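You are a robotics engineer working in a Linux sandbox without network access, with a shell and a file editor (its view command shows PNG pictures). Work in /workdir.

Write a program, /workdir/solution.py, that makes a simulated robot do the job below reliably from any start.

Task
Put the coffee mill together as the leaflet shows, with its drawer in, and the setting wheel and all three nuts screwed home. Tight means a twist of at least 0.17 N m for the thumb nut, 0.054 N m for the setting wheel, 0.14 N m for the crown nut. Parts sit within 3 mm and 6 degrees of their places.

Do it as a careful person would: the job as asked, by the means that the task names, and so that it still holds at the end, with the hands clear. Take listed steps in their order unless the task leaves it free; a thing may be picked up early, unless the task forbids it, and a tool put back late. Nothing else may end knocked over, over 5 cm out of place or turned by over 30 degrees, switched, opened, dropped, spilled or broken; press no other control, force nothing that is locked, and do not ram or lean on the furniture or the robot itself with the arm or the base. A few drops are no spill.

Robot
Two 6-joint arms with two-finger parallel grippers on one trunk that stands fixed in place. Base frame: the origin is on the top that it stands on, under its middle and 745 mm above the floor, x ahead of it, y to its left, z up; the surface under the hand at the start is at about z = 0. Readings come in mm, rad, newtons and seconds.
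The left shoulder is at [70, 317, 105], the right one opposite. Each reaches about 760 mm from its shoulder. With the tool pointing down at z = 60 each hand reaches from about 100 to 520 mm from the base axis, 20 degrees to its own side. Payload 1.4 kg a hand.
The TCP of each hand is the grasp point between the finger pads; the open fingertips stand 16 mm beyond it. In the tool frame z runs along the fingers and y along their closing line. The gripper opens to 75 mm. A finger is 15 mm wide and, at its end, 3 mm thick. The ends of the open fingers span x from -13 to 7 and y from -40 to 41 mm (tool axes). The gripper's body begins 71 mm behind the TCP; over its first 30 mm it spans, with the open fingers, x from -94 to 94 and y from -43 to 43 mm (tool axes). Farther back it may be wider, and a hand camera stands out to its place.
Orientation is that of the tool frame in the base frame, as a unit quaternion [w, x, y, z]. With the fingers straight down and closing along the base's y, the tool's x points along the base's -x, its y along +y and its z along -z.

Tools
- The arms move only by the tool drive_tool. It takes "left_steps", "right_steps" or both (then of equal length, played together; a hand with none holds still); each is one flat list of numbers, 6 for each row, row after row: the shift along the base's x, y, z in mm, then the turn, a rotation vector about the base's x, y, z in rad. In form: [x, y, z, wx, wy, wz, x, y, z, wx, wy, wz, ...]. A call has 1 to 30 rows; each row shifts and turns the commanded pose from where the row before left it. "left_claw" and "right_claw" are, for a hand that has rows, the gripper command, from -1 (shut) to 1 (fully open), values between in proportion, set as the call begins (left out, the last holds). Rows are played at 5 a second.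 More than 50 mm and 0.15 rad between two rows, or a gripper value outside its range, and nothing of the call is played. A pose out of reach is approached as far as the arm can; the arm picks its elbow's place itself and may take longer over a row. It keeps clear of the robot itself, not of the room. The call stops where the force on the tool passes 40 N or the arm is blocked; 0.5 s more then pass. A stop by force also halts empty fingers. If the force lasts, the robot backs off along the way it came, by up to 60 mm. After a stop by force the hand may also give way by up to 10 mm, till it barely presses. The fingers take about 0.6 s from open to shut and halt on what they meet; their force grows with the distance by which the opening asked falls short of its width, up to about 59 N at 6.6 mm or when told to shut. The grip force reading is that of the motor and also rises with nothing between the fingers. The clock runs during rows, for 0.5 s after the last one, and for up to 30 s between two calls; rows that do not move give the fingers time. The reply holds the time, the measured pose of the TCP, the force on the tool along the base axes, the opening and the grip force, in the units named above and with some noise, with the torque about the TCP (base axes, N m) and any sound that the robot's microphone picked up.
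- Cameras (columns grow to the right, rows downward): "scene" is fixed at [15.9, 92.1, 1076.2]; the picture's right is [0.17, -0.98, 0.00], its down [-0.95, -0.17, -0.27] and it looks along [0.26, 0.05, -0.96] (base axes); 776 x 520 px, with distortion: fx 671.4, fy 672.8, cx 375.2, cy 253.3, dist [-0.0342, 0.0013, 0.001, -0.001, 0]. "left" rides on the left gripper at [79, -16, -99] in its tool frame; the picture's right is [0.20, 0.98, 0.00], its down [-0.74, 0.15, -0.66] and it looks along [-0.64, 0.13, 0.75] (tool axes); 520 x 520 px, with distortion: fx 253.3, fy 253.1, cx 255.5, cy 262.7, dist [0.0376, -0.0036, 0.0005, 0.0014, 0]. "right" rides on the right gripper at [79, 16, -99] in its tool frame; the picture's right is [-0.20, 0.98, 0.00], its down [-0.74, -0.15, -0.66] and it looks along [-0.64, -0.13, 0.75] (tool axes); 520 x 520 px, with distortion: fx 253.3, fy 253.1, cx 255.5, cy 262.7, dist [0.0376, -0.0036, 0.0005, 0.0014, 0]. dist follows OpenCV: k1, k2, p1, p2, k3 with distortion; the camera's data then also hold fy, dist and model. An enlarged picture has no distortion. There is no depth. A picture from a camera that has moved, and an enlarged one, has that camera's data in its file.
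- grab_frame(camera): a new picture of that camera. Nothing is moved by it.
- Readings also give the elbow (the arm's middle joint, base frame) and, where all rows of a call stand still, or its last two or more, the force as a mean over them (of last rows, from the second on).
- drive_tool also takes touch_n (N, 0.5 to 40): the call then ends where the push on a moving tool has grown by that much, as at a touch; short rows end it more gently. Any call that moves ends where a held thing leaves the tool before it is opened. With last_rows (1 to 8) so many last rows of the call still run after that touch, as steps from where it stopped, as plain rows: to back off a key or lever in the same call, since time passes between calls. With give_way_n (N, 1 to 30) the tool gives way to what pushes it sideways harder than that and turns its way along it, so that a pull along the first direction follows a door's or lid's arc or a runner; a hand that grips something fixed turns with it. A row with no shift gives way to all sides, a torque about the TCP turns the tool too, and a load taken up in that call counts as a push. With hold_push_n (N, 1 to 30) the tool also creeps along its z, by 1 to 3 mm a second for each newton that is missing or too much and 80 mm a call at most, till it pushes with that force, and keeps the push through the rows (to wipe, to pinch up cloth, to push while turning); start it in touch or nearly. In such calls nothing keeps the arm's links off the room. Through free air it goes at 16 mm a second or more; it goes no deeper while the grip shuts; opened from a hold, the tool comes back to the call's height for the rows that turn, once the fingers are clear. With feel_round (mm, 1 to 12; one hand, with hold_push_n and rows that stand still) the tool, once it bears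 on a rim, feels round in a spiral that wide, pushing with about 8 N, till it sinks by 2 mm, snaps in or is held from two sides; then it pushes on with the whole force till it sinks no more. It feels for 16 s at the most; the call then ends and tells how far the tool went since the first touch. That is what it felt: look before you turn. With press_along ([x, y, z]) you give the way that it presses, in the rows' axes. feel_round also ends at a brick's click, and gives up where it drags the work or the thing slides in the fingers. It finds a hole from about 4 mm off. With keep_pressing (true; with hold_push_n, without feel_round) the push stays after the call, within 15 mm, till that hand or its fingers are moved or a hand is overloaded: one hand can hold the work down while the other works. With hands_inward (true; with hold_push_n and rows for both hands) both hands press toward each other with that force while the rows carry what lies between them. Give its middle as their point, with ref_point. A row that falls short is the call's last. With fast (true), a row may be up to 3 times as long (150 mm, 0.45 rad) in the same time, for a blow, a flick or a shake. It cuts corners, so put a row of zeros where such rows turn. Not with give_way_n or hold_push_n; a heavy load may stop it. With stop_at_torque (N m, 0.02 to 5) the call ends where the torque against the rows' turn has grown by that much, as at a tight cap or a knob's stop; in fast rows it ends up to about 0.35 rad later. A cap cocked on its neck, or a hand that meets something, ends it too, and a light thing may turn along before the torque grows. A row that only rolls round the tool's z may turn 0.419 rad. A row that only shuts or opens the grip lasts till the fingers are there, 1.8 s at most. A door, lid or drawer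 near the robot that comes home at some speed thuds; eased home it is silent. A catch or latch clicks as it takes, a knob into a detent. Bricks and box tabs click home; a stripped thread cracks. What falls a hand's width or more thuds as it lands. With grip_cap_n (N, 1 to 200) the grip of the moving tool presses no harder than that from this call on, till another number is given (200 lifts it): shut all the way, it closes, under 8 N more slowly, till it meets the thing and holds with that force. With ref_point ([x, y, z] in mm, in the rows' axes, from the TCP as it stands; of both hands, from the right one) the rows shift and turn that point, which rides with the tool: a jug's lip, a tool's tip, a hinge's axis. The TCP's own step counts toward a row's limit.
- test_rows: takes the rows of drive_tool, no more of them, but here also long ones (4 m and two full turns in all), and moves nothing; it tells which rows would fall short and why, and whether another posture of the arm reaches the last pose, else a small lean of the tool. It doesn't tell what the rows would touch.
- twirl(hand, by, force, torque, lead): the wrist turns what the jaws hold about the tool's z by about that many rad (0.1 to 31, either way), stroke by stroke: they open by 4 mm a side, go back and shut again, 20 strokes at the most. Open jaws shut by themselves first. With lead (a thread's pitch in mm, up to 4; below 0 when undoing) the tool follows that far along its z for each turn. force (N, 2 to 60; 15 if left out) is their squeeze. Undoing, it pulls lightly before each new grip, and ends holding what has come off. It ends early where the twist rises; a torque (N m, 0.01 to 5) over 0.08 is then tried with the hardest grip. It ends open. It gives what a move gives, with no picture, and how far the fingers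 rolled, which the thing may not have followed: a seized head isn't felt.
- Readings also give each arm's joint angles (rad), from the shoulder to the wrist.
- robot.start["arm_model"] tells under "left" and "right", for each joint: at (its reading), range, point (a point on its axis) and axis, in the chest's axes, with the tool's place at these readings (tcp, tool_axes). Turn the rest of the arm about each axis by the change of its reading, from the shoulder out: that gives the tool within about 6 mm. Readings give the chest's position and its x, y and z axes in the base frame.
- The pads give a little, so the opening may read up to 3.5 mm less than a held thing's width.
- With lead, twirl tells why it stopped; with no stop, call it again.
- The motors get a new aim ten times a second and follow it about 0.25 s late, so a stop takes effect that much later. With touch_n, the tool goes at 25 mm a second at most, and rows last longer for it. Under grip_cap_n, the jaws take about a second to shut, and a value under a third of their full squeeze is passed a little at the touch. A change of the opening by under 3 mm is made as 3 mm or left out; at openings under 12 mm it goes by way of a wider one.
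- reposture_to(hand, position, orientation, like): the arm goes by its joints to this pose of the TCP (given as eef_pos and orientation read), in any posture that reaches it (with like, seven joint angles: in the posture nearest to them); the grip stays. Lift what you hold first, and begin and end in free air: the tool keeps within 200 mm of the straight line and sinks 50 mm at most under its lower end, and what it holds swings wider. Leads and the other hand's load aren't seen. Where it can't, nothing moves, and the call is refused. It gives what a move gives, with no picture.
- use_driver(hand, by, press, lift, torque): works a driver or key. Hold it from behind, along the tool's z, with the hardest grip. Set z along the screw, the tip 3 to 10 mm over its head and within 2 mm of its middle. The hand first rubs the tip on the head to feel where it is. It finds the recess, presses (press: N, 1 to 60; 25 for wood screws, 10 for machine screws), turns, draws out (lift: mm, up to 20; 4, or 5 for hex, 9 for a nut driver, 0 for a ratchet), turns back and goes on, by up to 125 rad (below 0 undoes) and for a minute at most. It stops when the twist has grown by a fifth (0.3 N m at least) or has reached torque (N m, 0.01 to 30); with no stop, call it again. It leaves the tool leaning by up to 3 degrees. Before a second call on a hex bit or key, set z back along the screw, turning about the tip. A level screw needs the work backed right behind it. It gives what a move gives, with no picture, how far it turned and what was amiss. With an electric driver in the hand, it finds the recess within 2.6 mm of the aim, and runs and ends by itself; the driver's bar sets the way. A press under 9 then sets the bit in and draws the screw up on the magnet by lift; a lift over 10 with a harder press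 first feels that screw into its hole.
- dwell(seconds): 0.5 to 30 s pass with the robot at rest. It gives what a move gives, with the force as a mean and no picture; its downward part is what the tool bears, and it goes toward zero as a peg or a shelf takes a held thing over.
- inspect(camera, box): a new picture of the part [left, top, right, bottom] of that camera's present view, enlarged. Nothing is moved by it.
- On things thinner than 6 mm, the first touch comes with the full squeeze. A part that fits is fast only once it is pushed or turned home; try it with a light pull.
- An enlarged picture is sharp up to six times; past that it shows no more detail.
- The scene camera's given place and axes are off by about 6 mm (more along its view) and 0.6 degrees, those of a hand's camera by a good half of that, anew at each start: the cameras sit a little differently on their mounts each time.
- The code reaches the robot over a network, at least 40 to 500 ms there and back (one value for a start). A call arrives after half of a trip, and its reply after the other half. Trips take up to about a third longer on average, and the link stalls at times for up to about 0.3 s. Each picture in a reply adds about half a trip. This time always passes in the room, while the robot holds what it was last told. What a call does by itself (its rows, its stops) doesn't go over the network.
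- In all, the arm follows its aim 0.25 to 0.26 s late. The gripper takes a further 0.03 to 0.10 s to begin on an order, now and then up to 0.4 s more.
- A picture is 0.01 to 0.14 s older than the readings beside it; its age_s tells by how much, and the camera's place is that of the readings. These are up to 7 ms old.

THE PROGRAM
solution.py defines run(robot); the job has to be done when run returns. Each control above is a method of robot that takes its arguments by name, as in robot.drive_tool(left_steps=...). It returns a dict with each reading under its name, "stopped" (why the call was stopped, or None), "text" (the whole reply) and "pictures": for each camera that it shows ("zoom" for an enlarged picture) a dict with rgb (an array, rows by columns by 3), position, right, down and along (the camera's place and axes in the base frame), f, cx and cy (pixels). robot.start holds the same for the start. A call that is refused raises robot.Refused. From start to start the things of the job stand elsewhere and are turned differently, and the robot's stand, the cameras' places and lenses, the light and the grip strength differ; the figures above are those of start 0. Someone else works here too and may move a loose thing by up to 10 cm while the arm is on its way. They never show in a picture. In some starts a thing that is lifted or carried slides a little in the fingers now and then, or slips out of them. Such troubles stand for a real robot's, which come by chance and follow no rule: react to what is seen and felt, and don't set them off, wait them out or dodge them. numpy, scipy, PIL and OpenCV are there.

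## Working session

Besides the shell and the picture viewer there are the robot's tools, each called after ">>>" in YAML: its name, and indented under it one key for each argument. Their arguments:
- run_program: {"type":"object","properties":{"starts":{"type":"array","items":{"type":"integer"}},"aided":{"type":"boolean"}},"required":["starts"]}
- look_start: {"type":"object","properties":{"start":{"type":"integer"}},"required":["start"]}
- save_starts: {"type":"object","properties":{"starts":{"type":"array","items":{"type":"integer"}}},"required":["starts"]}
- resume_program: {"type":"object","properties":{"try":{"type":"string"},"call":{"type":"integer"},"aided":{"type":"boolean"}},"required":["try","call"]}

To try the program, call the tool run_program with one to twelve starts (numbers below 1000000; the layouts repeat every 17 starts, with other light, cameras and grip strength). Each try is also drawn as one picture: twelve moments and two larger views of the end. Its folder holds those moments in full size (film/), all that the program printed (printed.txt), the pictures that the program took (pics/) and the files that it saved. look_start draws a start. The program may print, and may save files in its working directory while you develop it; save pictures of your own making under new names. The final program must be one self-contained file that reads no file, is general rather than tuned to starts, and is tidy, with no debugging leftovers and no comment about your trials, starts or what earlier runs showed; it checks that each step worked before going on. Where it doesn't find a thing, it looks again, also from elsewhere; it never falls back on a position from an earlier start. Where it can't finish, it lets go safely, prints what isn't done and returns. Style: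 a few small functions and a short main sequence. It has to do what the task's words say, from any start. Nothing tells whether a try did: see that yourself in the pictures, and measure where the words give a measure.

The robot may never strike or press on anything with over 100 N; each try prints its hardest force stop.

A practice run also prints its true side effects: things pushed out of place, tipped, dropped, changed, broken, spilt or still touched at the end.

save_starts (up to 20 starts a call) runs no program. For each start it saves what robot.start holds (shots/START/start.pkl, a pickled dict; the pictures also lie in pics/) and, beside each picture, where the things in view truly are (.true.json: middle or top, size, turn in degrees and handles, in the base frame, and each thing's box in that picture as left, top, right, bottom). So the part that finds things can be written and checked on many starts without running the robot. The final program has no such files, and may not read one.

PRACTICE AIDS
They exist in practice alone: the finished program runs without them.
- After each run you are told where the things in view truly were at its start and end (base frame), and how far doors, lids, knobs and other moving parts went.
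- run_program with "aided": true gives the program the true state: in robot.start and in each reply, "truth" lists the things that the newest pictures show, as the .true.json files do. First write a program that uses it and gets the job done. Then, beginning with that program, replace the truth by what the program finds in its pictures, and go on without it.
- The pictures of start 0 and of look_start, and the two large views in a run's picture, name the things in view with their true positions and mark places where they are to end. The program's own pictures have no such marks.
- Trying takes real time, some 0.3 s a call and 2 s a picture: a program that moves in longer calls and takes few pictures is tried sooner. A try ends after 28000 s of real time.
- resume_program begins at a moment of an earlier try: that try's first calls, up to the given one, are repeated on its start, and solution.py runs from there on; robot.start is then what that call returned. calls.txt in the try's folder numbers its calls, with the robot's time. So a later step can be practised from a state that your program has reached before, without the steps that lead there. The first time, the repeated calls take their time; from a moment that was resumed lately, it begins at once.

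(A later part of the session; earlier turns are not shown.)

View /workdir/v/a.png

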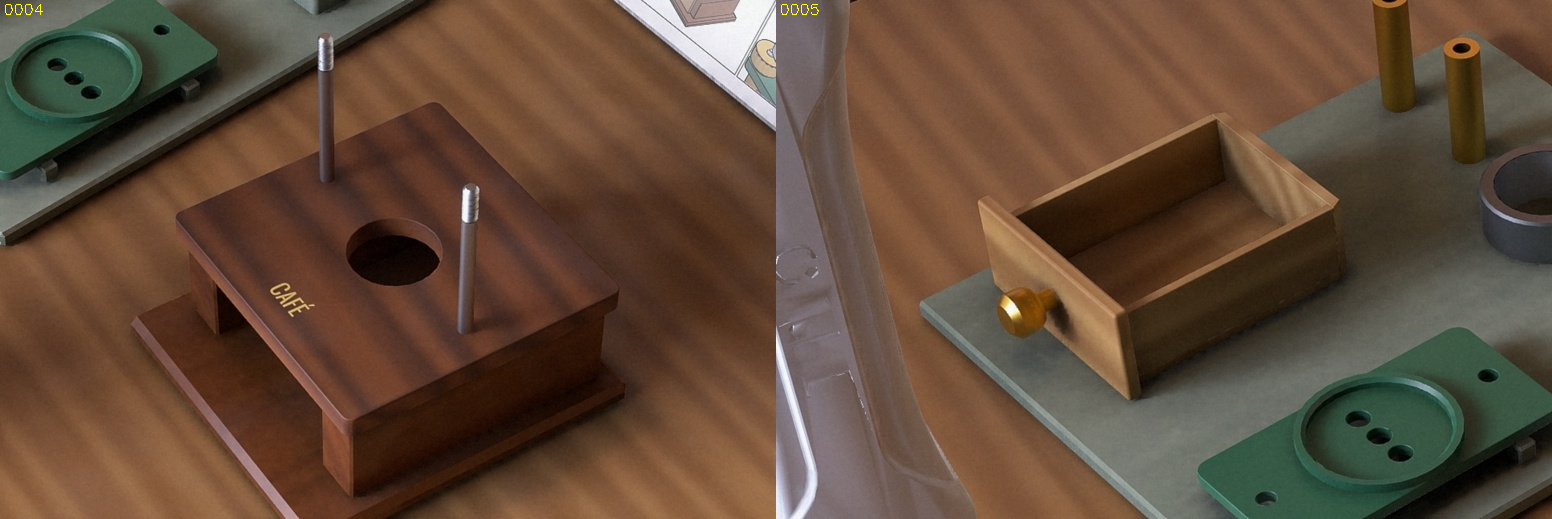

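View /workdir/v/b.png

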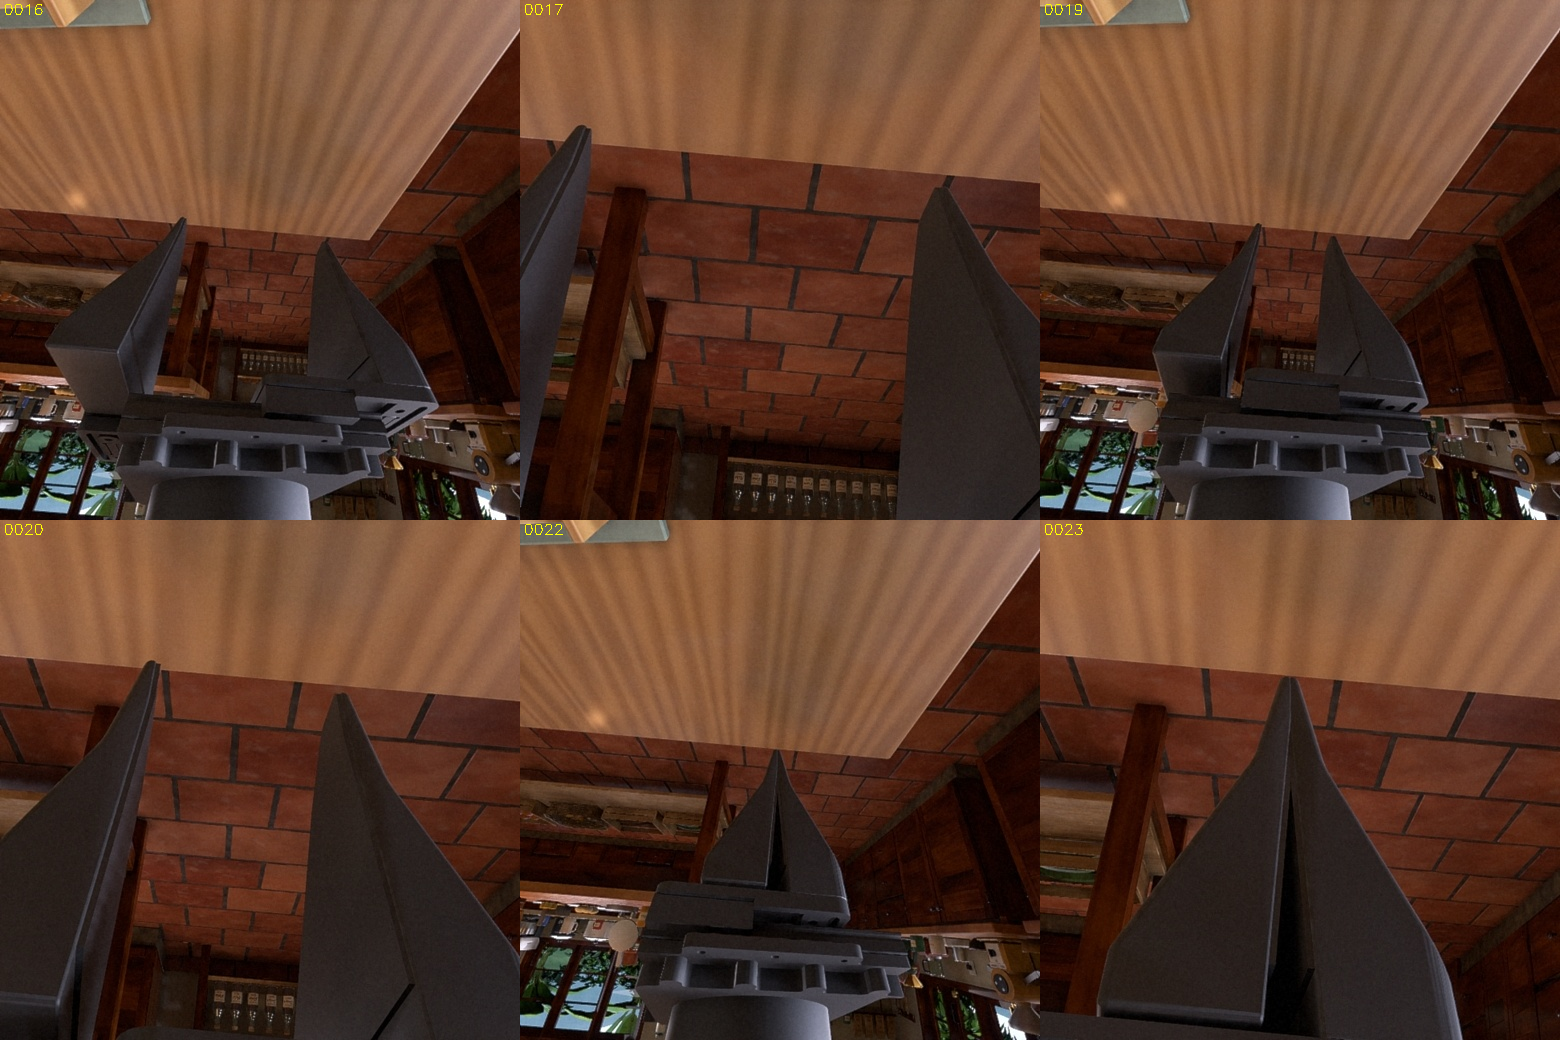

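```bash
cd /workdir; mkdir -p src; cat > src/a_geometry.py <<'E'
"""Assembles the coffee mill in the order of its leaflet.

The arms' readings are a few degrees off, so everything is placed by sight: models of the parts are fitted to the
edges in the pictures, and the held part is steered until it lies over its place. Lengths are in mm.
"""
import cv2
import numpy as np
from scipy.spatial.transform import Rotation


# ---------------------------------------------------------------- poses

def turn(vector):
    """The pose that turns by a rotation vector (rad)."""
    pose = np.eye(4)
    pose[:3, :3] = cv2.Rodrigues(np.asarray(vector, float))[0]
    return pose


def at(x=0, y=0, z=0, yaw=0):
    """An upright pose; yaw in degrees."""
    pose = turn([0, 0, np.radians(yaw)])
    pose[:3, 3] = x, y, z
    return pose


def pitch(degrees):
    return turn([0, np.radians(degrees), 0])


def roll(degrees):
    return turn([np.radians(degrees), 0, 0])


def inv(pose):
    return np.linalg.inv(pose)


def apply(pose, points):
    return np.asarray(points, float) @ pose[:3, :3].T + pose[:3, 3]


def nudge(pose, step):
    """Shifts a pose by step[:3] and turns it about its own origin by step[3:], both in the outer axes."""
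    moved = turn(step[3:]) @ pose
    moved[:3, 3] = pose[:3, 3] + step[:3]
    return moved


def gap(start, end):
    """The step that nudges one pose onto another."""
    return np.r_[end[:3, 3] - start[:3, 3], Rotation.from_matrix(end[:3, :3] @ start[:3, :3].T).as_rotvec()]


def yaw_of(pose):
    return np.degrees(np.arctan2(pose[1, 0] - pose[0, 1], pose[0, 0] + pose[1, 1]))


def tilt_of(pose):
    return np.degrees(np.arccos(np.clip(pose[2, 2], -1, 1)))


def wrap(angle, period=360):
    return (angle + period / 2) % period - period / 2


def norm(vector):
    return np.linalg.norm(vector, axis=-1)


# ---------------------------------------------------------------- meshes

class Mesh:
    """Quads and the edges between them; each edge is (vertex, vertex, quad, quad)."""

    def __init__(self, points, quads, edges):
        self.points, self.quads, self.edges = points, quads, edges
        corners = points[quads]
        normals = np.cross(corners[:, 2] - corners[:, 0], corners[:, 3] - corners[:, 1])
        self.normals = normals / (norm(normals)[:, None] + 1e-12)
        self.sharp = (self.normals[edges[:, 2]] * self.normals[edges[:, 3]]).sum(1) < 0.8

    def __add__(self, other):
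        shift = [len(self.points)] * 2 + [len(self.quads)] * 2
        return Mesh(np.vstack([self.points, other.points]), np.vstack([self.quads, other.quads + shift[0]]),
                    np.vstack([self.edges, other.edges + shift]))

    def moved(self, pose):
        return Mesh(apply(pose, self.points), self.quads, self.edges)


def loft(rings):
    """The skin over a sequence of counterclockwise rings of points."""
    rings = np.asarray(rings, float)
    index = np.arange(rings.shape[0] * rings.shape[1]).reshape(rings.shape[:2])
    after, before = np.roll(index, -1, 1), np.roll(index, 1, 1)
    quads = np.stack([index[:-1], after[:-1], after[1:], index[1:]], -1)
    around = np.stack([index[1:-1], after[1:-1], index[:-2], index[1:-1]], -1)
    along = np.stack([index[:-1], index[1:], before[:-1], index[:-1]], -1)
    return Mesh(rings.reshape(-1, 3), quads.reshape(-1, 4), np.vstack([around.reshape(-1, 4), along.reshape(-1, 4)]))


def lathe(*profile, x=0, y=0, sides=32):
    """A solid of revolution from (radius, z) pairs that run upward on its outside."""
    angle = np.arange(sides) * 2 * np.pi / sides
    return loft([np.c_[x + r * np.cos(angle), y + r * np.sin(angle), np.full(sides, z)] for r, z in profile])


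def outline(x0, x1, y0, y1, z, corner):
    """A rectangle with rounded corners as a ring of points."""
    centres = [(x1 - corner, y1 - corner), (x0 + corner, y1 - corner), (x0 + corner, y0 + corner),
               (x1 - corner, y0 + corner)]
    arc = np.radians([0, 22.5, 45, 67.5, 90] if corner else [45])
    return np.array([(x + corner * np.cos(a + k * np.pi / 2), y + corner * np.sin(a + k * np.pi / 2), z)
                     for k, (x, y) in enumerate(centres) for a in arc])


def solid(*rings):
    """A loft that is closed at both ends."""
    first, last = (np.zeros_like(ring, float) + np.mean(ring, 0) for ring in (rings[0], rings[-1]))
    return loft([first, *rings, last])


def block(x0, x1, y0, y1, z0, z1, corner=0, bevel=0):
    """A block with rounded upright edges and a bevel round its top."""
    rings = [outline(x0, x1, y0, y1, z, corner) for z in (z0, z1 - bevel)]
    if bevel:
        rings.append(outline(x0 + bevel, x1 - bevel, y0 + bevel, y1 - bevel, z1, corner))
    return solid(*rings)


def hole(radius, z, x=0, y=0, sides=24):
    """The mouth of a hole in an upward face."""
    return lathe((radius + 0.05, z + 0.02), (radius, z + 0.02), (radius, z), x=x, y=y, sides=sides)
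E
cat > src/c_vision.py <<'E'


# ---------------------------------------------------------------- fitting models to pictures

class View:
    """An undistorted picture, with the pose of its camera."""

    def __init__(self, picture, pose):
        self.rgb, self.pose = picture["rgb"], pose
        self.f, self.centre = picture["f"], np.array([picture["cx"], picture["cy"]])
        self.size = np.array(self.rgb.shape[1::-1])
        self.smooth = cv2.GaussianBlur(np.log(self.rgb.astype(np.float32) + 30), (0, 0), 0.9)
        self.maps = {}

    def pixels(self, points):
        local = apply(inv(self.pose), points)
        return self.f * local[..., :2] / np.maximum(local[..., 2:], 1e-3) + self.centre

    def holds(self, pixels, margin=3):
        return ((pixels > margin) & (pixels < self.size - 1 - margin)).all(-1)

    def on_plane(self, pixels, z):
        rays = np.insert((pixels - self.centre) / self.f, 2, 1, axis=-1) @ self.pose[:3, :3].T
        return self.pose[:3, 3] + rays * (z - self.pose[2, 3]) / rays[..., 2:]

    def hidden(self, points, meshes):
        """Which of the points lie behind a face of the meshes."""
        eye = self.pose[:3, 3]
        rays = (points - eye) * (1 - 0.7 / norm(points - eye))[:, None]
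        hidden = np.zeros(len(points), bool)
        pixels = self.pixels(points)
        for mesh in meshes:
            corners = self.pixels(mesh.points)
            near = np.flatnonzero(~hidden & (pixels >= corners.min(0)).all(1) & (pixels <= corners.max(0)).all(1))
            if not len(near):
                continue
            depth = ((mesh.points[mesh.quads[:, 0]] - eye) * mesh.normals).sum(1)
            quads = mesh.points[mesh.quads[depth < 0]] - eye
            sides = np.cross(quads, np.roll(quads, -1, 1))
            behind = rays[near] @ mesh.normals[depth < 0].T < depth[depth < 0]
            for k in range(4):
                behind &= rays[near] @ sides[:, k].T <= 1e-6
            hidden[near] = behind.any(1)
        return hidden

    def contour(self, mesh, others=(), spacing=5):
        """Points along the visible edges of a mesh, and the edges' directions."""
        eye = self.pose[:3, 3]
        front = ((mesh.points[mesh.quads[:, 0]] - eye) * mesh.normals).sum(1) < 0
        left, right = front[mesh.edges[:, 2]], front[mesh.edges[:, 3]]
        edges = mesh.edges[(left != right) | (mesh.sharp & left)]
        start, run = mesh.points[edges[:, 0]], mesh.points[edges[:, 1]] - mesh.points[edges[:, 0]]
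        middle = start + run / 2 - eye
        lengths = self.f * norm(np.cross(run, middle)) / norm(middle) ** 2 / spacing
        ends = np.cumsum(lengths)
        marks = np.arange(0.5, ends[-1])
        edge = np.searchsorted(ends, marks)
        points = start[edge] + run[edge] * (1 - (ends[edge] - marks) / lengths[edge])[:, None]
        keep = self.holds(self.pixels(points))
        keep[keep] = ~self.hidden(points[keep], [mesh, *others])
        return points[keep], (run[edge] / norm(run[edge])[:, None])[keep]

    def normals(self, points, directions):
        along = self.pixels(points + 0.05 * directions) - self.pixels(points)
        return along[..., ::-1] * [-1, 1] / (norm(along)[..., None] + 1e-12)

    def edges_across(self, pixels, normals, reach):
        """Offsets and strengths (0 to 1) of the clearest edges along each normal."""
        steps = np.arange(-reach - 2, reach + 3)
        lines = pixels[:, None] + steps[:, None] * normals[:, None]
        profile = sum(cv2.remap(self.smooth, (lines + side * normals[:, None, ::-1] * [1, -1]).astype(np.float32),
                                None, cv2.INTER_LINEAR, borderMode=cv2.BORDER_REPLICATE) for side in (-2, 0, 2)) / 3
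        slope = norm(profile[:, 2:] - profile[:, :-2])
        before, here, after = slope[:, :-2], slope[:, 1:-1], slope[:, 2:]
        offsets = steps[2:-2] + 0.5 * (after - before) / np.maximum(2 * here - before - after, 1e-6)
        peaks = np.where((here >= before) & (here > after), here, 0)
        best = np.argsort(-peaks, 1)[:, :4]
        peaks = np.take_along_axis(peaks, best, 1)
        strength = peaks ** 2 / (peaks ** 2 + 0.06 ** 2) * np.sqrt(peaks / (peaks[:, :1] + 1e-9))
        return np.clip(np.take_along_axis(offsets, best, 1), -reach - 1, reach + 1), strength

    def edge_maps(self, blur):
        """For eight directions, how near each pixel is to an edge of that direction, less what clutter would give."""
        if blur not in self.maps:
            image = cv2.GaussianBlur(self.smooth, (0, 0), 0.8)
            dx, dy = (cv2.Sobel(image, cv2.CV_32F, *order) for order in ((1, 0), (0, 1)))
            channel = np.argmax(dx * dx + dy * dy, 2)[..., None]
            dx, dy = (np.take_along_axis(d, channel, 2)[..., 0] for d in (dx, dy))
            edges = cv2.Canny((dx * 1000).astype(np.int16), (dy * 1000).astype(np.int16), 70, 150, L2gradient=True) > 0
            angle = np.degrees(np.arctan2(dy, dx))
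            maps = []
            for k in range(8):
                off = ~(edges & (abs(wrap(angle - 22.5 * k, 180)) < 22))
                near = np.exp(-0.5 * (np.minimum(cv2.distanceTransform(off.astype(np.uint8), cv2.DIST_L2, 3), 99)
                                      / blur) ** 2)
                maps.append(near - 0.7 * cv2.blur(near, (int(10 * blur), int(10 * blur))))
            self.maps[blur] = np.array(maps)
        return self.maps[blur]

    def match(self, points, directions, shifts, blur):
        """How well a contour lies on the picture's edges when shifted by each of the shifts."""
        normals = self.normals(points, directions)
        bins = np.round(np.degrees(np.arctan2(normals[:, 1], normals[:, 0])) / 22.5).astype(int) % 8
        to_local = self.pose[:3, :3].astype(np.float32)
        local = ((points - self.pose[:3, 3]) @ to_local)[None] + (shifts @ to_local)[:, None]
        pixels = np.rint(self.f * local[..., :2] / np.maximum(local[..., 2:], 1) + self.centre).astype(int)
        u, v = np.moveaxis(np.clip(pixels, 0, self.size - 1), -1, 0)
        return (self.edge_maps(blur)[bins, v, u] * self.holds(pixels)).mean(1)


def edge_terms(view, mesh, others, pivot, reach):
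    """For each contour point: how its pixel offset depends on a nudge about the pivot, and the edges near it."""
    points, directions = view.contour(mesh, others)
    if not len(points):
        return np.zeros((0, 6)), np.zeros((0, 4)), np.zeros((0, 4))
    pixels, normals = view.pixels(points), view.normals(points, directions)
    depth = apply(inv(view.pose), points)[:, 2:]
    pull = np.c_[normals * view.f, -(normals * (pixels - view.centre)).sum(1)] / depth @ view.pose[:3, :3].T
    return np.c_[pull, np.cross(points - pivot, pull)], *view.edges_across(pixels, normals, reach)


def settle_edges(slopes, offsets, strengths, stiffness, rest, widths):
    """The step that brings the contour points onto edges, held by a spring toward the step `rest`."""
    step = np.zeros(slopes.shape[1])
    for width in widths:
        misses = offsets - (slopes @ step)[:, None]
        weights = strengths * np.exp(-0.5 * (misses / width) ** 2)
        weights /= (weights.sum(1, keepdims=True) + 0.15) * 8 * width ** 2
        firmness = slopes.T @ (slopes * weights.sum(1)[:, None]) + stiffness
        step = np.linalg.solve(firmness, slopes.T @ (weights * offsets).sum(1) + stiffness @ rest)
    support = (strengths * (abs(offsets - (slopes @ step)[:, None]) < 1.6)).max(1)
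    return step, support, firmness


def fit(views, mesh, pose, slack, others=(), reaches=(12, 5, 3)):
    """Refines the pose of a mesh; slack says how far it may be off (x, y, z in mm, then the turns in degrees).

    Returns the pose and the share of the visible contour that lies on edges."""
    stiffness = np.diag(1 / np.r_[slack[:3], np.radians(slack[3:])] ** 2)
    first, support = pose, []
    for reach in reaches:
        placed = mesh.moved(pose)
        terms = [np.vstack(term) for term in zip(*(edge_terms(v, placed, others, pose[:3, 3], reach) for v in views))]
        if len(terms[0]) < 12:
            return first, 0.0
        widths = np.geomspace(reach / 2, max(reach / 6, 0.8), 8)
        step, support, _ = settle_edges(*terms, stiffness, gap(pose, first), widths)
        pose = nudge(pose, step)
    return pose, support.mean()
E
cat > dev/param.py <<'E'
# parametric models for measuring
from core import *
def tube(ri,ro,z0,z1,**k): return lathe((ri,z0),(ro,z0),(ro,z1),(ri,z1),(ri,z0),(ro,z0),**k)
def box(bx=72,by0=-86,by1=67,bz=10,bb=3,tx=67,ty0=-62,ty1=62,tz0=58,tz=68,tc=4,wx=64,wi=41,wy0=-59,wy1=59,hr=19,sx=50,sr=3,sz=138):
    m=block(-bx,bx,by0,by1,0,bz,bevel=bb)+block(-tx,tx,ty0,ty1,tz0,tz,tc)+block(-wx,-wi,wy0,wy1,bz,tz0)+block(wi,wx,wy0,wy1,bz,tz0)+block(-wi,wi,wy1-10,wy1-.8,bz,tz0)+hole(hr,tz,sides=32)
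    for s in (-1,1): m+=lathe((sr,tz-1),(sr,tz),(sr,sz-1),(sr-1,sz),(0,sz),x=s*sx,sides=16)
    return m
def drawer(fx=46,fz0=0,fz=41,ft=6,wx=40,wt=4,wz=36,L=98,kz=20,kl=23,kr=9,fl=4,bt=6):
    m=block(-fx,fx,-ft,0,fz0,fz)+block(-wx,-wx+wt,0,L-3,0,wz)+block(wx-wt,wx,0,L-3,0,wz)+block(-wx+3,wx-3,L-bt,L,0,wz-1)+block(-wx+wt,wx-wt,0,L-bt,0,fl)
    return m+lathe((4,-1),(4,0),(4,kl-14),(kr-1.5,kl-13),(kr,kl-4),(kr-3,kl),(0,kl),sides=20).moved(at(0,-ft,kz)@roll(90))
def seat(a=61,b=31,t=5,c=5,ro=30,ri=26.6,h=9,rt=29.5,rit=27.3,hx=50,hr=3.7,cr=4.4,oy=12.3,orr=4.4):
    return block(-a,a,-b,b,0,t,c)+lathe((ro,t-1),(ro,t),(ro,h),(ri,h),(ri,t),(0,t))+hole(hr,t,hx)+hole(hr,t,-hx)+hole(cr,t)+hole(orr,t,0,oy)+hole(orr,t,0,-oy)
def ring(ro=26,c=1,h=20,ri=20,rb=17):
    return lathe((rb,0),(ro,0),(ro,h-c),(ro-c,h),(ri,h),(rb,0),(ro,0))
def spindle(rb=14.5,rt=7.5,ch=20,r=5,z1=72,sq=3.5,z2=82,r2=2.9,h=93):
    return lathe((0,-10),(4,-10),(4,0),(rb,0),(rt,ch),(r,ch),(r,z1),(0,z1),sides=24)+block(-sq,sq,-sq,sq,z1,z2)+lathe((r2,z2-1),(r2,z2),(r2,h-1),(r2-1,h),(0,h),sides=16)
def hopper(r0=29,z0=10,r1=41.5,h=32,r2=38.5,r3=24,z3=10,r4=20,z4=5):
    return lathe((26.5,0),(r0,0),(r0,z0),(r1,h),(r2,h),(r3,z3),(r4,z4),(26.5,z4),(26.5,0),(r0,0),sides=40)
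def pillar(ri=3.5,ro=7,h=50.5): return tube(ri,ro,0,h,sides=24)
def bridge(a=61,b=10,t=6,c=4,hx=50,hr=3.7,cr=5.6): return block(-a,a,-b,b,0,t,c)+hole(hr,t,hx)+hole(hr,t,-hx)+hole(cr,t)
def washer(ri=5.4,ro=11,h=4): return tube(ri,ro,0,h)
def nut(ri=3.2,ro=12.3,h=12,z0=2,r0=8): return lathe((ri,0),(r0,0),(r0,z0),(ro,z0),(ro,h),(ri,h),(ri,0),(r0,0))
def wheel(ri=5.1,ro=16.8,h=10): return tube(ri,ro,0,h)
def crown(r0=7,z0=2,ro=10.8,z1=12,rd=9,h=17,r2=7,z2=15):
    return lathe((0,0),(r0,0),(r0,z0),(ro,z0),(ro,z1),(rd,z1),(r2,z2),(3.5,h-.5),(0,h))
def crank(a=10,h=9,c=4,sq=3.8,w=6,z0=0,t=5,x1=85,cx=-35,cr=12,ch=12,cb=3,kx=78,k0=6,k1=11,kz1=22,k2=10.5,kz2=30,k3=6,kh=36):
    return (block(-a,a,-a,a,0,h,c)+block(a-1,x1,-w,w,z0,t)+block(cx,1-a,-w,w,z0,t)+hole(sq*2**.5,h,sides=4).moved(at(yaw=45))+lathe((0,0),(cr,0),(cr,ch-cb),(cr-cb,ch),(0,ch),x=cx)
      +lathe((k0,t-1),(k0,t),(k1,kz1),(k2,kz2),(k3,kh),(0,kh),x=kx,sides=24))
def board(a=120,b=135,h=8,c=1.5): return block(-a,a,-b,b,0,h,bevel=c)
E
cat > dev/core.py <<'E'
for _f in ('a_geometry','c_vision'): exec(open(f'/workdir/src/{_f}.py').read())
import pickle,json,glob
def campose(p):
    T=np.eye(4); T[:3,:3]=Rotation.from_matrix(np.array([p['right'],p['down'],p['along']]).T).as_matrix(); T[:3,3]=p['position']; return T
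def load(run,n):
    d=glob.glob(f'/workdir/runs/{run}*')[0]
    if isinstance(n,str):
        p=json.load(open(f'{d}/pics/{n}_zoom.json')); p['rgb']=cv2.imread(f'{d}/pics/{n}_zoom.png')[...,::-1].copy()
    else:
        p=pickle.load(open(f'{d}/my/{n:04d}.pkl','rb')); p['rgb']=cv2.imread(f'{d}/my/{n:04d}.jpg')[...,::-1].copy()
    v=View(p,campose(p)); v.p=p; v.name=f'{run[:3]}/{n}'; return v
def draw(v,meshes,others=(),im=None,col=(0,255,255),spacing=5):
    im=v.rgb[...,::-1].copy() if im is None else im
    for m in meshes:
        P,_=v.contour(m,[o for o in list(meshes)+list(others) if o is not m],spacing)
        for u in v.pixels(P): cv2.circle(im,tuple(int(x) for x in np.rint(u*16)),10,col,-1,cv2.LINE_AA,4)
    return im
def crop(v,im,mesh,size=380):
    u=v.pixels(mesh.points); lo=np.clip(u.min(0)-15,0,v.size-20).astype(int); hi=np.clip(u.max(0)+15,20,v.size).astype(int)
    im=im[lo[1]:hi[1],lo[0]:hi[0]]; s=size/max(im.shape[:2]); return cv2.resize(im,None,fx=s,fy=s,interpolation=cv2.INTER_CUBIC)
def mont(name,g,cols=3):
    H=max(i.shape[0] for i in g); W=max(i.shape[1] for i in g)
    g=[np.pad(i,((0,H-i.shape[0]),(0,W-i.shape[1]),(0,0))) for i in g]
    while len(g)%cols: g.append(np.zeros_like(g[0]))
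    cv2.imwrite(f'/workdir/v/{name}.png',np.vstack([np.hstack(g[i:i+cols]) for i in range(0,len(g),cols)]))
E
cat > dev/measure.py <<'E'
from param import *
import inspect as I,sys
def truth(v,name,k=0):
    T=v.p.get('truth') or json.load(open('/workdir/shots/0/pics/000_scene.true.json'))['things']
    T=[t for t in T if t['name']==name]
    if not T: T=[t for t in json.load(open(f"/workdir/shots/{v.start}/pics/000_scene.true.json"))['things'] if t['name']==name]
    return T[k]
def place(v,name,mesh,k=0):
    t=truth(v,name,k); c=(mesh.points.min(0)+mesh.points.max(0))/2
    return at(*t['centre'],t['yaw'])@at(*-c)
def shift(v,mesh,pose,r=22):
    d=norm(pose[:3,3]-v.pose[:3,3]); px=d/v.f; r=min(r,110*px)
    g=np.arange(-r,r,2*px); S=np.stack(np.meshgrid(g,g),-1).reshape(-1,2)@v.pose[:3,:2].T
    P,D=v.contour(mesh.moved(pose),spacing=9); s=v.match(P,D,S,3); return nudge(pose,np.r_[S[s.argmax()],0,0,0])
def measure(fn,name,vs,fixed=(),out='a',rounds=(14,14,10,8,6,5,4,3,3),ks=None,size=380,**init):
    prm={k:float(p.default) for k,p in I.signature(fn).parameters.items()}; prm.update(init); p0=dict(prm)
    free=[k for k in prm if k not in fixed]; m=fn(**prm); poses=[];firsts=[]
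    for i,v in enumerate(vs):
        T=shift(v,m,place(v,name,m,ks[i] if ks else 0)); firsts.append(T); poses.append(T)
    n=len(free); N=n+6*len(vs)
    for reach in rounds:
        m=fn(**prm); dm=[(fn(**{**prm,k:prm[k]+1e-3}).points-m.points)/1e-3 for k in free]
        A=[];O=[];S=[];st=np.zeros(N);rest=np.zeros(N); st[:n]=1/3**2; rest[:n]=[0.2*(p0[k]-prm[k]) for k in free]; cnt=[]
        for i,v in enumerate(vs):
            mm=m.moved(poses[i]); J,o,s=edge_terms(v,mm,(),poses[i][:3,3],reach); P,_=v.contour(mm)
            a=mm.points[mm.edges[:,0]];r=mm.points[mm.edges[:,1]]-a; L=(r*r).sum(1)+1e-12
            t=np.clip((P@r.T-(a*r).sum(1))/L,0,1); d=(P*P).sum(1)[:,None]-2*P@a.T+(a*a).sum(1)-2*t*(P@r.T-(a*r).sum(1))+t*t*L
            e=d.argmin(1); t=t[np.arange(len(P)),e][:,None]
            B=np.zeros((len(P),N))
            for j,D in enumerate(dm): B[:,j]=(((D[mm.edges[e,0]]*(1-t)+D[mm.edges[e,1]]*t)@poses[i][:3,:3].T)*J[:,:3]).sum(1)
            B[:,n+6*i:n+6*i+6]=J; A.append(B);O.append(o);S.append(s);cnt.append(len(P))
            sc=norm(v.pose[:3,3]-poses[i][:3,3])>600
            st[n+6*i:n+6*i+6]=1/np.r_[[5,5,4] if sc else [8,8,8],np.radians([.6]*3 if sc else [4]*3)]**2; rest[n+6*i:n+6*i+6]=gap(poses[i],firsts[i])
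        step,sup,F=settle_edges(np.vstack(A),np.vstack(O),np.vstack(S),np.diag(st),rest,np.geomspace(reach/2,max(reach/5,.8),8))
        for j,k in enumerate(free): prm[k]+=step[j]
        poses=[nudge(T,step[n+6*i:n+6*i+6]) for i,T in enumerate(poses)]
    sd=np.sqrt(np.diag(np.linalg.inv(F)))
    print(name,' '.join(f'{k}={prm[k]:.2f}({sd[j]:.2f})' for j,k in enumerate(free)))
    print('  support',[round(float(s.mean()),2) for s in np.split(sup,np.cumsum(cnt)[:-1])],'tilt',[round(float(tilt_of(T)),1) for T in poses])
    m=fn(**prm); return [crop(v,draw(v,[m.moved(T)]),m.moved(T),size) for v,T in zip(vs,poses)]
def V(*a):
    out=[]
    for n in a:
        if isinstance(n,str): v=load('004',n); v.start=0; out.append(v)
        else:
            for s in (0,2,5): v=load(f'005_start{s}',n); v.start=s; out.append(v)
    return out
E
cd dev; time python3 -c "
from measure import *
g=measure(box,'mill box',V(4,'068','071'),fixed=('bx','sz'),size=520,rounds=(20,20,14,14,10,8,6,5,4,3,3))
mont('a',g,3)
"
```

```text
mill box by0=-84.25(0.13) by1=68.61(0.36) bz=0.17(0.15) bb=-0.04(0.05) tx=65.86(0.08) ty0=-62.96(0.10) ty1=64.57(0.15) tz0=45.41(0.20) tz=55.39(0.19) tc=3.66(0.33) wx=59.21(0.10) wi=40.90(0.15) wy0=-58.21(0.13) wy1=62.55(0.42) hr=18.83(0.08) sx=50.07(0.09) sr=0.01(0.05)
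  support [0.82, 0.84, 0.86, 0.77, 0.69] tilt [0.8, 0.4, 0.3, 1.6, 2.0]
real	0m2.245s
user	0m3.465s
sys	0m0.227s
```

View /workdir/v/a.png

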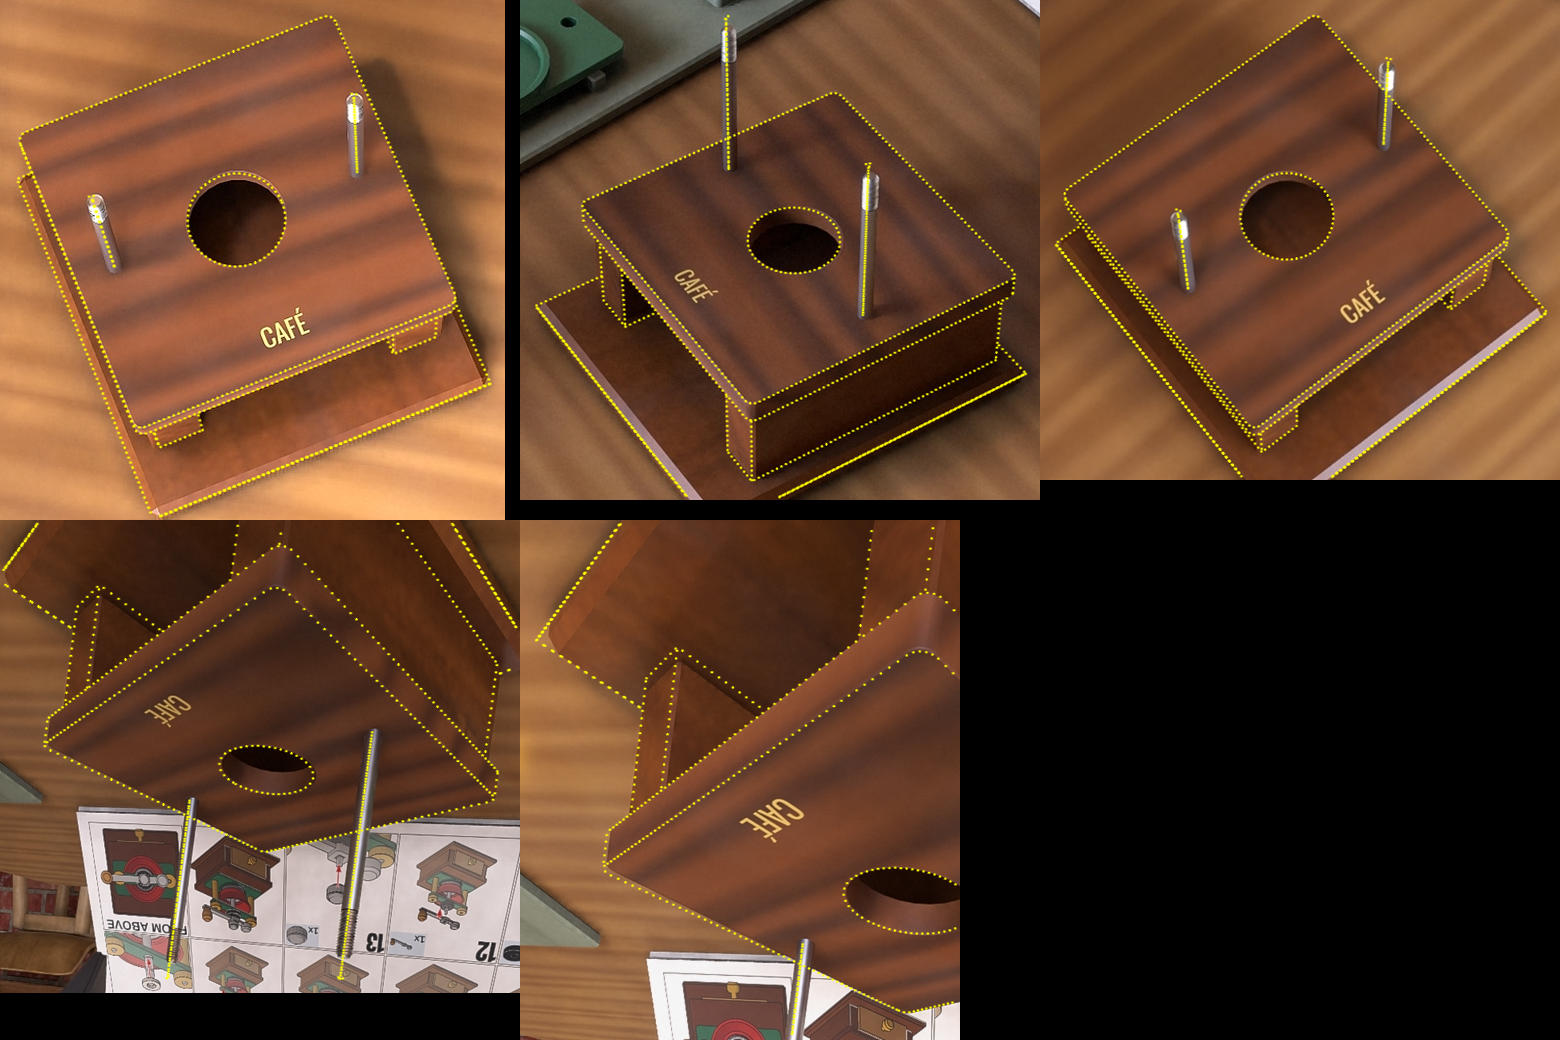

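```bash
cd /workdir/dev; python3 - <<'E'
s=open('measure.py').read()
s=s.replace("rounds=(14,14,10,8,6,5,4,3,3)","rounds=(8,6,5,4,4,3,3,3)")
s=s.replace("firsts.append(T); poses.append(T)","firsts.append(T); poses.append(fit([v],m,T,[5,5,4,.6,.6,.6] if norm(v.pose[:3,3]-T[:3,3])>600 else [8,8,8,4,4,4],reaches=(20,12,8))[0])")
s=s.replace("st[:n]=1/3**2","st[:n]=1/1.0**2")
open('measure.py','w').write(s)
E
export OPENBLAS_NUM_THREADS=1; python3 -c "
from measure import *
g=measure(box,'mill box',V(4,'068','071','035'),fixed=('bx','sz'),size=440,by0=-84,by1=69,bz=8,tx=66,ty0=-63,ty1=64,tz0=54,tz=64,wx=59,wy0=-58,wy1=62)
g+=measure(drawer,'grounds drawer',V(5,'049','050'),fixed=('fx','fz0'),size=440)
mont('a',g,4)
"
```

```text
mill box by0=-84.84(0.11) by1=68.45(0.27) bz=10.89(0.15) bb=3.06(0.05) tx=65.88(0.07) ty0=-63.70(0.09) ty1=64.21(0.14) tz0=52.77(0.17) tz=62.78(0.16) tc=3.78(0.28) wx=60.80(0.09) wi=41.55(0.13) wy0=-59.71(0.11) wy1=60.67(0.34) hr=19.06(0.07) sx=50.01(0.08) sr=2.95(0.05)
  support [0.84, 0.84, 0.8, 0.81, 0.8, 0.56] tilt [0.4, 0.2, 0.3, 1.2, 1.3, 2.9]
grounds drawer fz=39.62(0.23) ft=5.60(0.05) wx=39.68(0.07) wt=3.89(0.05) wz=33.94(0.17) L=101.78(0.19) kz=21.55(0.27) kl=20.43(0.10) kr=8.89(0.07) fl=1.76(0.22) bt=4.29(0.10)
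  support [0.83, 0.8, 0.89, 0.85, 0.59] tilt [0.5, 0.3, 1.0, 0.4, 2.0]
```

View /workdir/v/a.png

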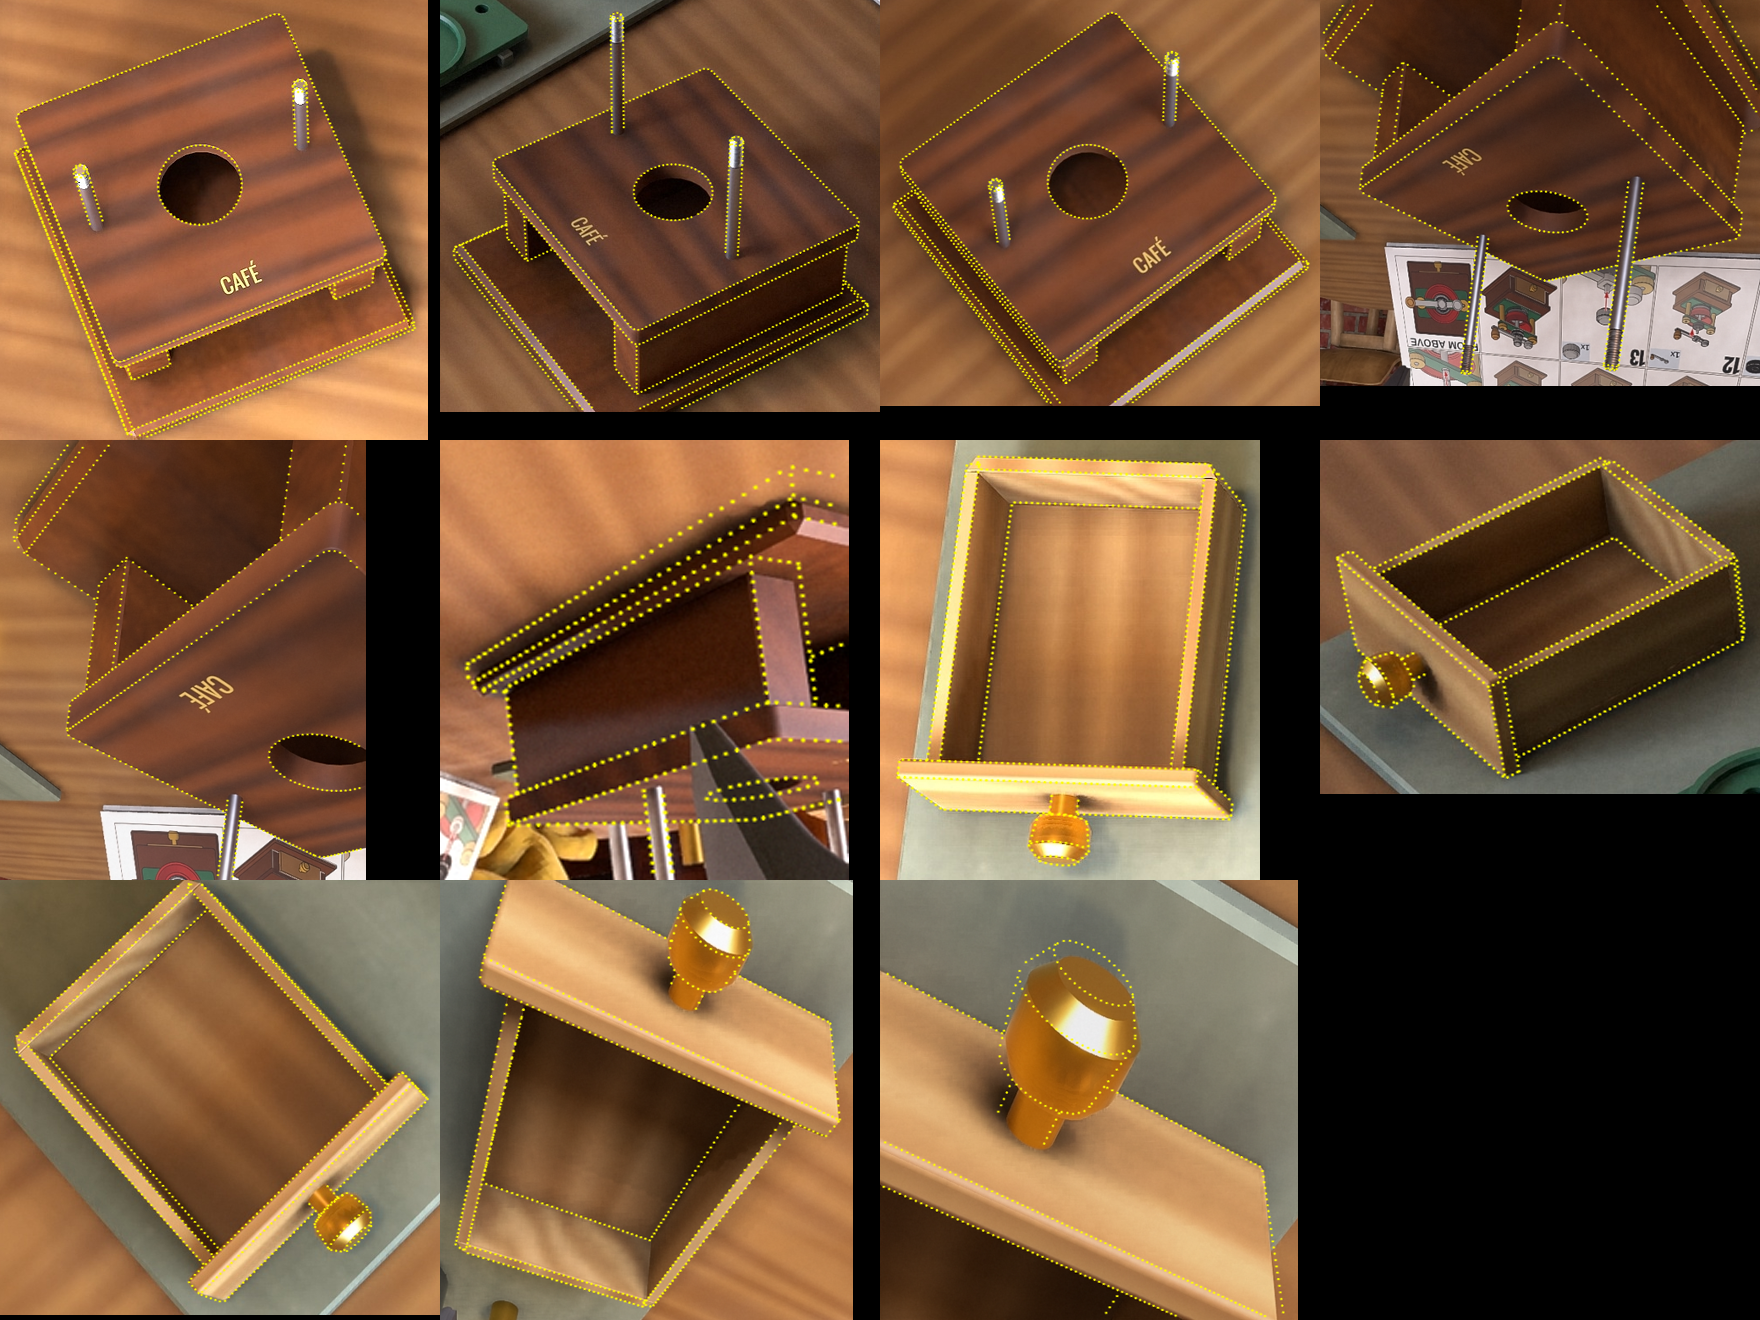

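```bash
cd /workdir/dev; export OPENBLAS_NUM_THREADS=1; python3 -c "
from measure import *
S=300
g=measure(seat,'burr seat',V(6,'055'),fixed=('hx',),size=S)[1::2]
g+=measure(ring,'burr ring',V(7,'062'),fixed=('ro',),size=S)[1::2]
g+=measure(spindle,'burr spindle',V(8,'059','060','061'),fixed=('h',),size=S)[1:]
g+=measure(hopper,'bean hopper',V(10,'042','009','019'),fixed=('h',),size=S)[0::3]
g+=measure(pillar,'brass pillar',V(9,'063'),ks=[0,0,0,1],fixed=('ro',),size=S)[3:]
g+=measure(bridge,'bearing bridge',V(11,'038'),fixed=('hx',),size=S)[3:]
g+=measure(crank,'mill crank',V(12,'035','036','037'),fixed=('kh',),size=S)[0:]
g+=measure(wheel,'setting wheel',V(13,'006','016','026'),fixed=('h',),size=S)[3:5]
g+=measure(nut,'thumb nut',V(14,'005','015','024'),fixed=('h',),size=S)[3:]
g+=measure(crown,'crown nut',V(13,'007','017','027'),fixed=('h',),size=S)[3:]
g+=measure(washer,'thrust washer',V(14,'008','018','028'),fixed=('ro',),size=S)[3:]
mont('a',g,6)
"
```

```text
burr seat a=60.63(0.10) b=30.88(0.06) t=5.23(0.14) c=5.63(0.23) ro=31.16(0.06) ri=26.58(0.05) h=7.78(0.15) rt=29.50(1.00) rit=27.30(1.00) hr=3.79(0.06) cr=4.50(0.09) oy=12.49(0.09) orr=4.53(0.06)
  support [0.87, 0.78, 0.8, 0.75] tilt [0.5, 0.6, 0.4, 0.5]
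burr ring c=1.02(0.03) h=19.79(0.06) ri=20.50(0.04) rb=16.44(0.08)
  support [0.85, 0.81, 0.82, 0.85] tilt [0.5, 0.2, 0.3, 0.9]
burr spindle rb=15.82(0.07) rt=8.07(0.06) ch=18.71(0.10) r=4.88(0.03) z1=71.59(0.14) sq=3.50(0.04) z2=81.66(0.12) r2=2.80(0.05)
  support [0.73, 0.8, 0.66, 0.81, 0.8, 0.63] tilt [0.4, 0.7, 0.1, 0.9, 0.9, 1.9]
bean hopper r0=30.24(0.09) z0=8.93(0.18) r1=41.55(0.07) r2=38.19(0.06) r3=24.00(1.00) z3=10.00(1.00) r4=21.02(0.06) z4=5.85(0.09)
  support [0.94, 0.94, 0.92, 0.88, 0.87, 0.79] tilt [0.3, 0.2, 0.1, 1.5, 0.6, 1.7]
brass pillar ri=3.46(0.09) h=50.68(0.29)
  support [0.94, 0.96, 0.84, 0.94] tilt [0.6, 0.2, 0.2, 0.9]
bearing bridge a=60.66(0.12) b=9.77(0.04) t=5.94(0.13) c=4.42(0.24) hr=3.68(0.07) cr=5.59(0.08)
  support [0.84, 0.93, 0.92, 0.43] tilt [0.4, 0.4, 0.8, 2.7]
mill crank a=9.94(0.05) h=8.50(0.10) c=3.78(0.21) sq=3.97(0.05) w=5.54(0.03) z0=-0.26(0.10) t=4.62(0.09) x1=84.65(0.30) cx=-35.64(0.11) cr=11.97(0.05) ch=13.84(0.12) cb=3.00(0.06) kx=76.16(0.20) k0=7.06(0.10) k1=12.06(0.11) kz1=19.70(0.41) k2=12.20(0.07) kz2=29.66(0.11) k3=7.08(0.07)
  support [0.85, 0.77, 0.84, 0.7, 0.34, 0.83] tilt [0.4, 0.8, 0.3, 1.7, 2.9, 2.1]
setting wheel ri=5.43(0.04) ro=17.12(0.05)
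  support [0.93, 0.82, 0.9, 0.88, 0.85, 0.87] tilt [0.1, 0.1, 0.2, 0.7, 1.8, 1.0]
thumb nut ri=3.33(0.03) ro=12.53(0.05) z0=3.06(0.06) r0=8.00(1.00)
  support [0.94, 0.9, 0.93, 0.83, 0.81, 0.83] tilt [0.0, 0.0, 0.2, 0.9, 1.9, 1.3]
crown nut r0=7.49(0.35) z0=3.10(0.25) ro=11.06(0.05) z1=12.07(0.25) rd=9.35(0.05) r2=7.60(0.06) z2=15.25(0.25)
  support [0.68, 0.47, 0.81, 0.75, 0.71, 0.83] tilt [0.0, 0.0, 0.1, 0.7, 2.1, 1.0]
thrust washer ri=5.51(0.02) h=4.01(0.03)
  support [0.77, 0.91, 0.93, 0.89, 0.88, 0.84] tilt [0.1, 0.0, 0.1, 0.8, 1.8, 1.1]
```

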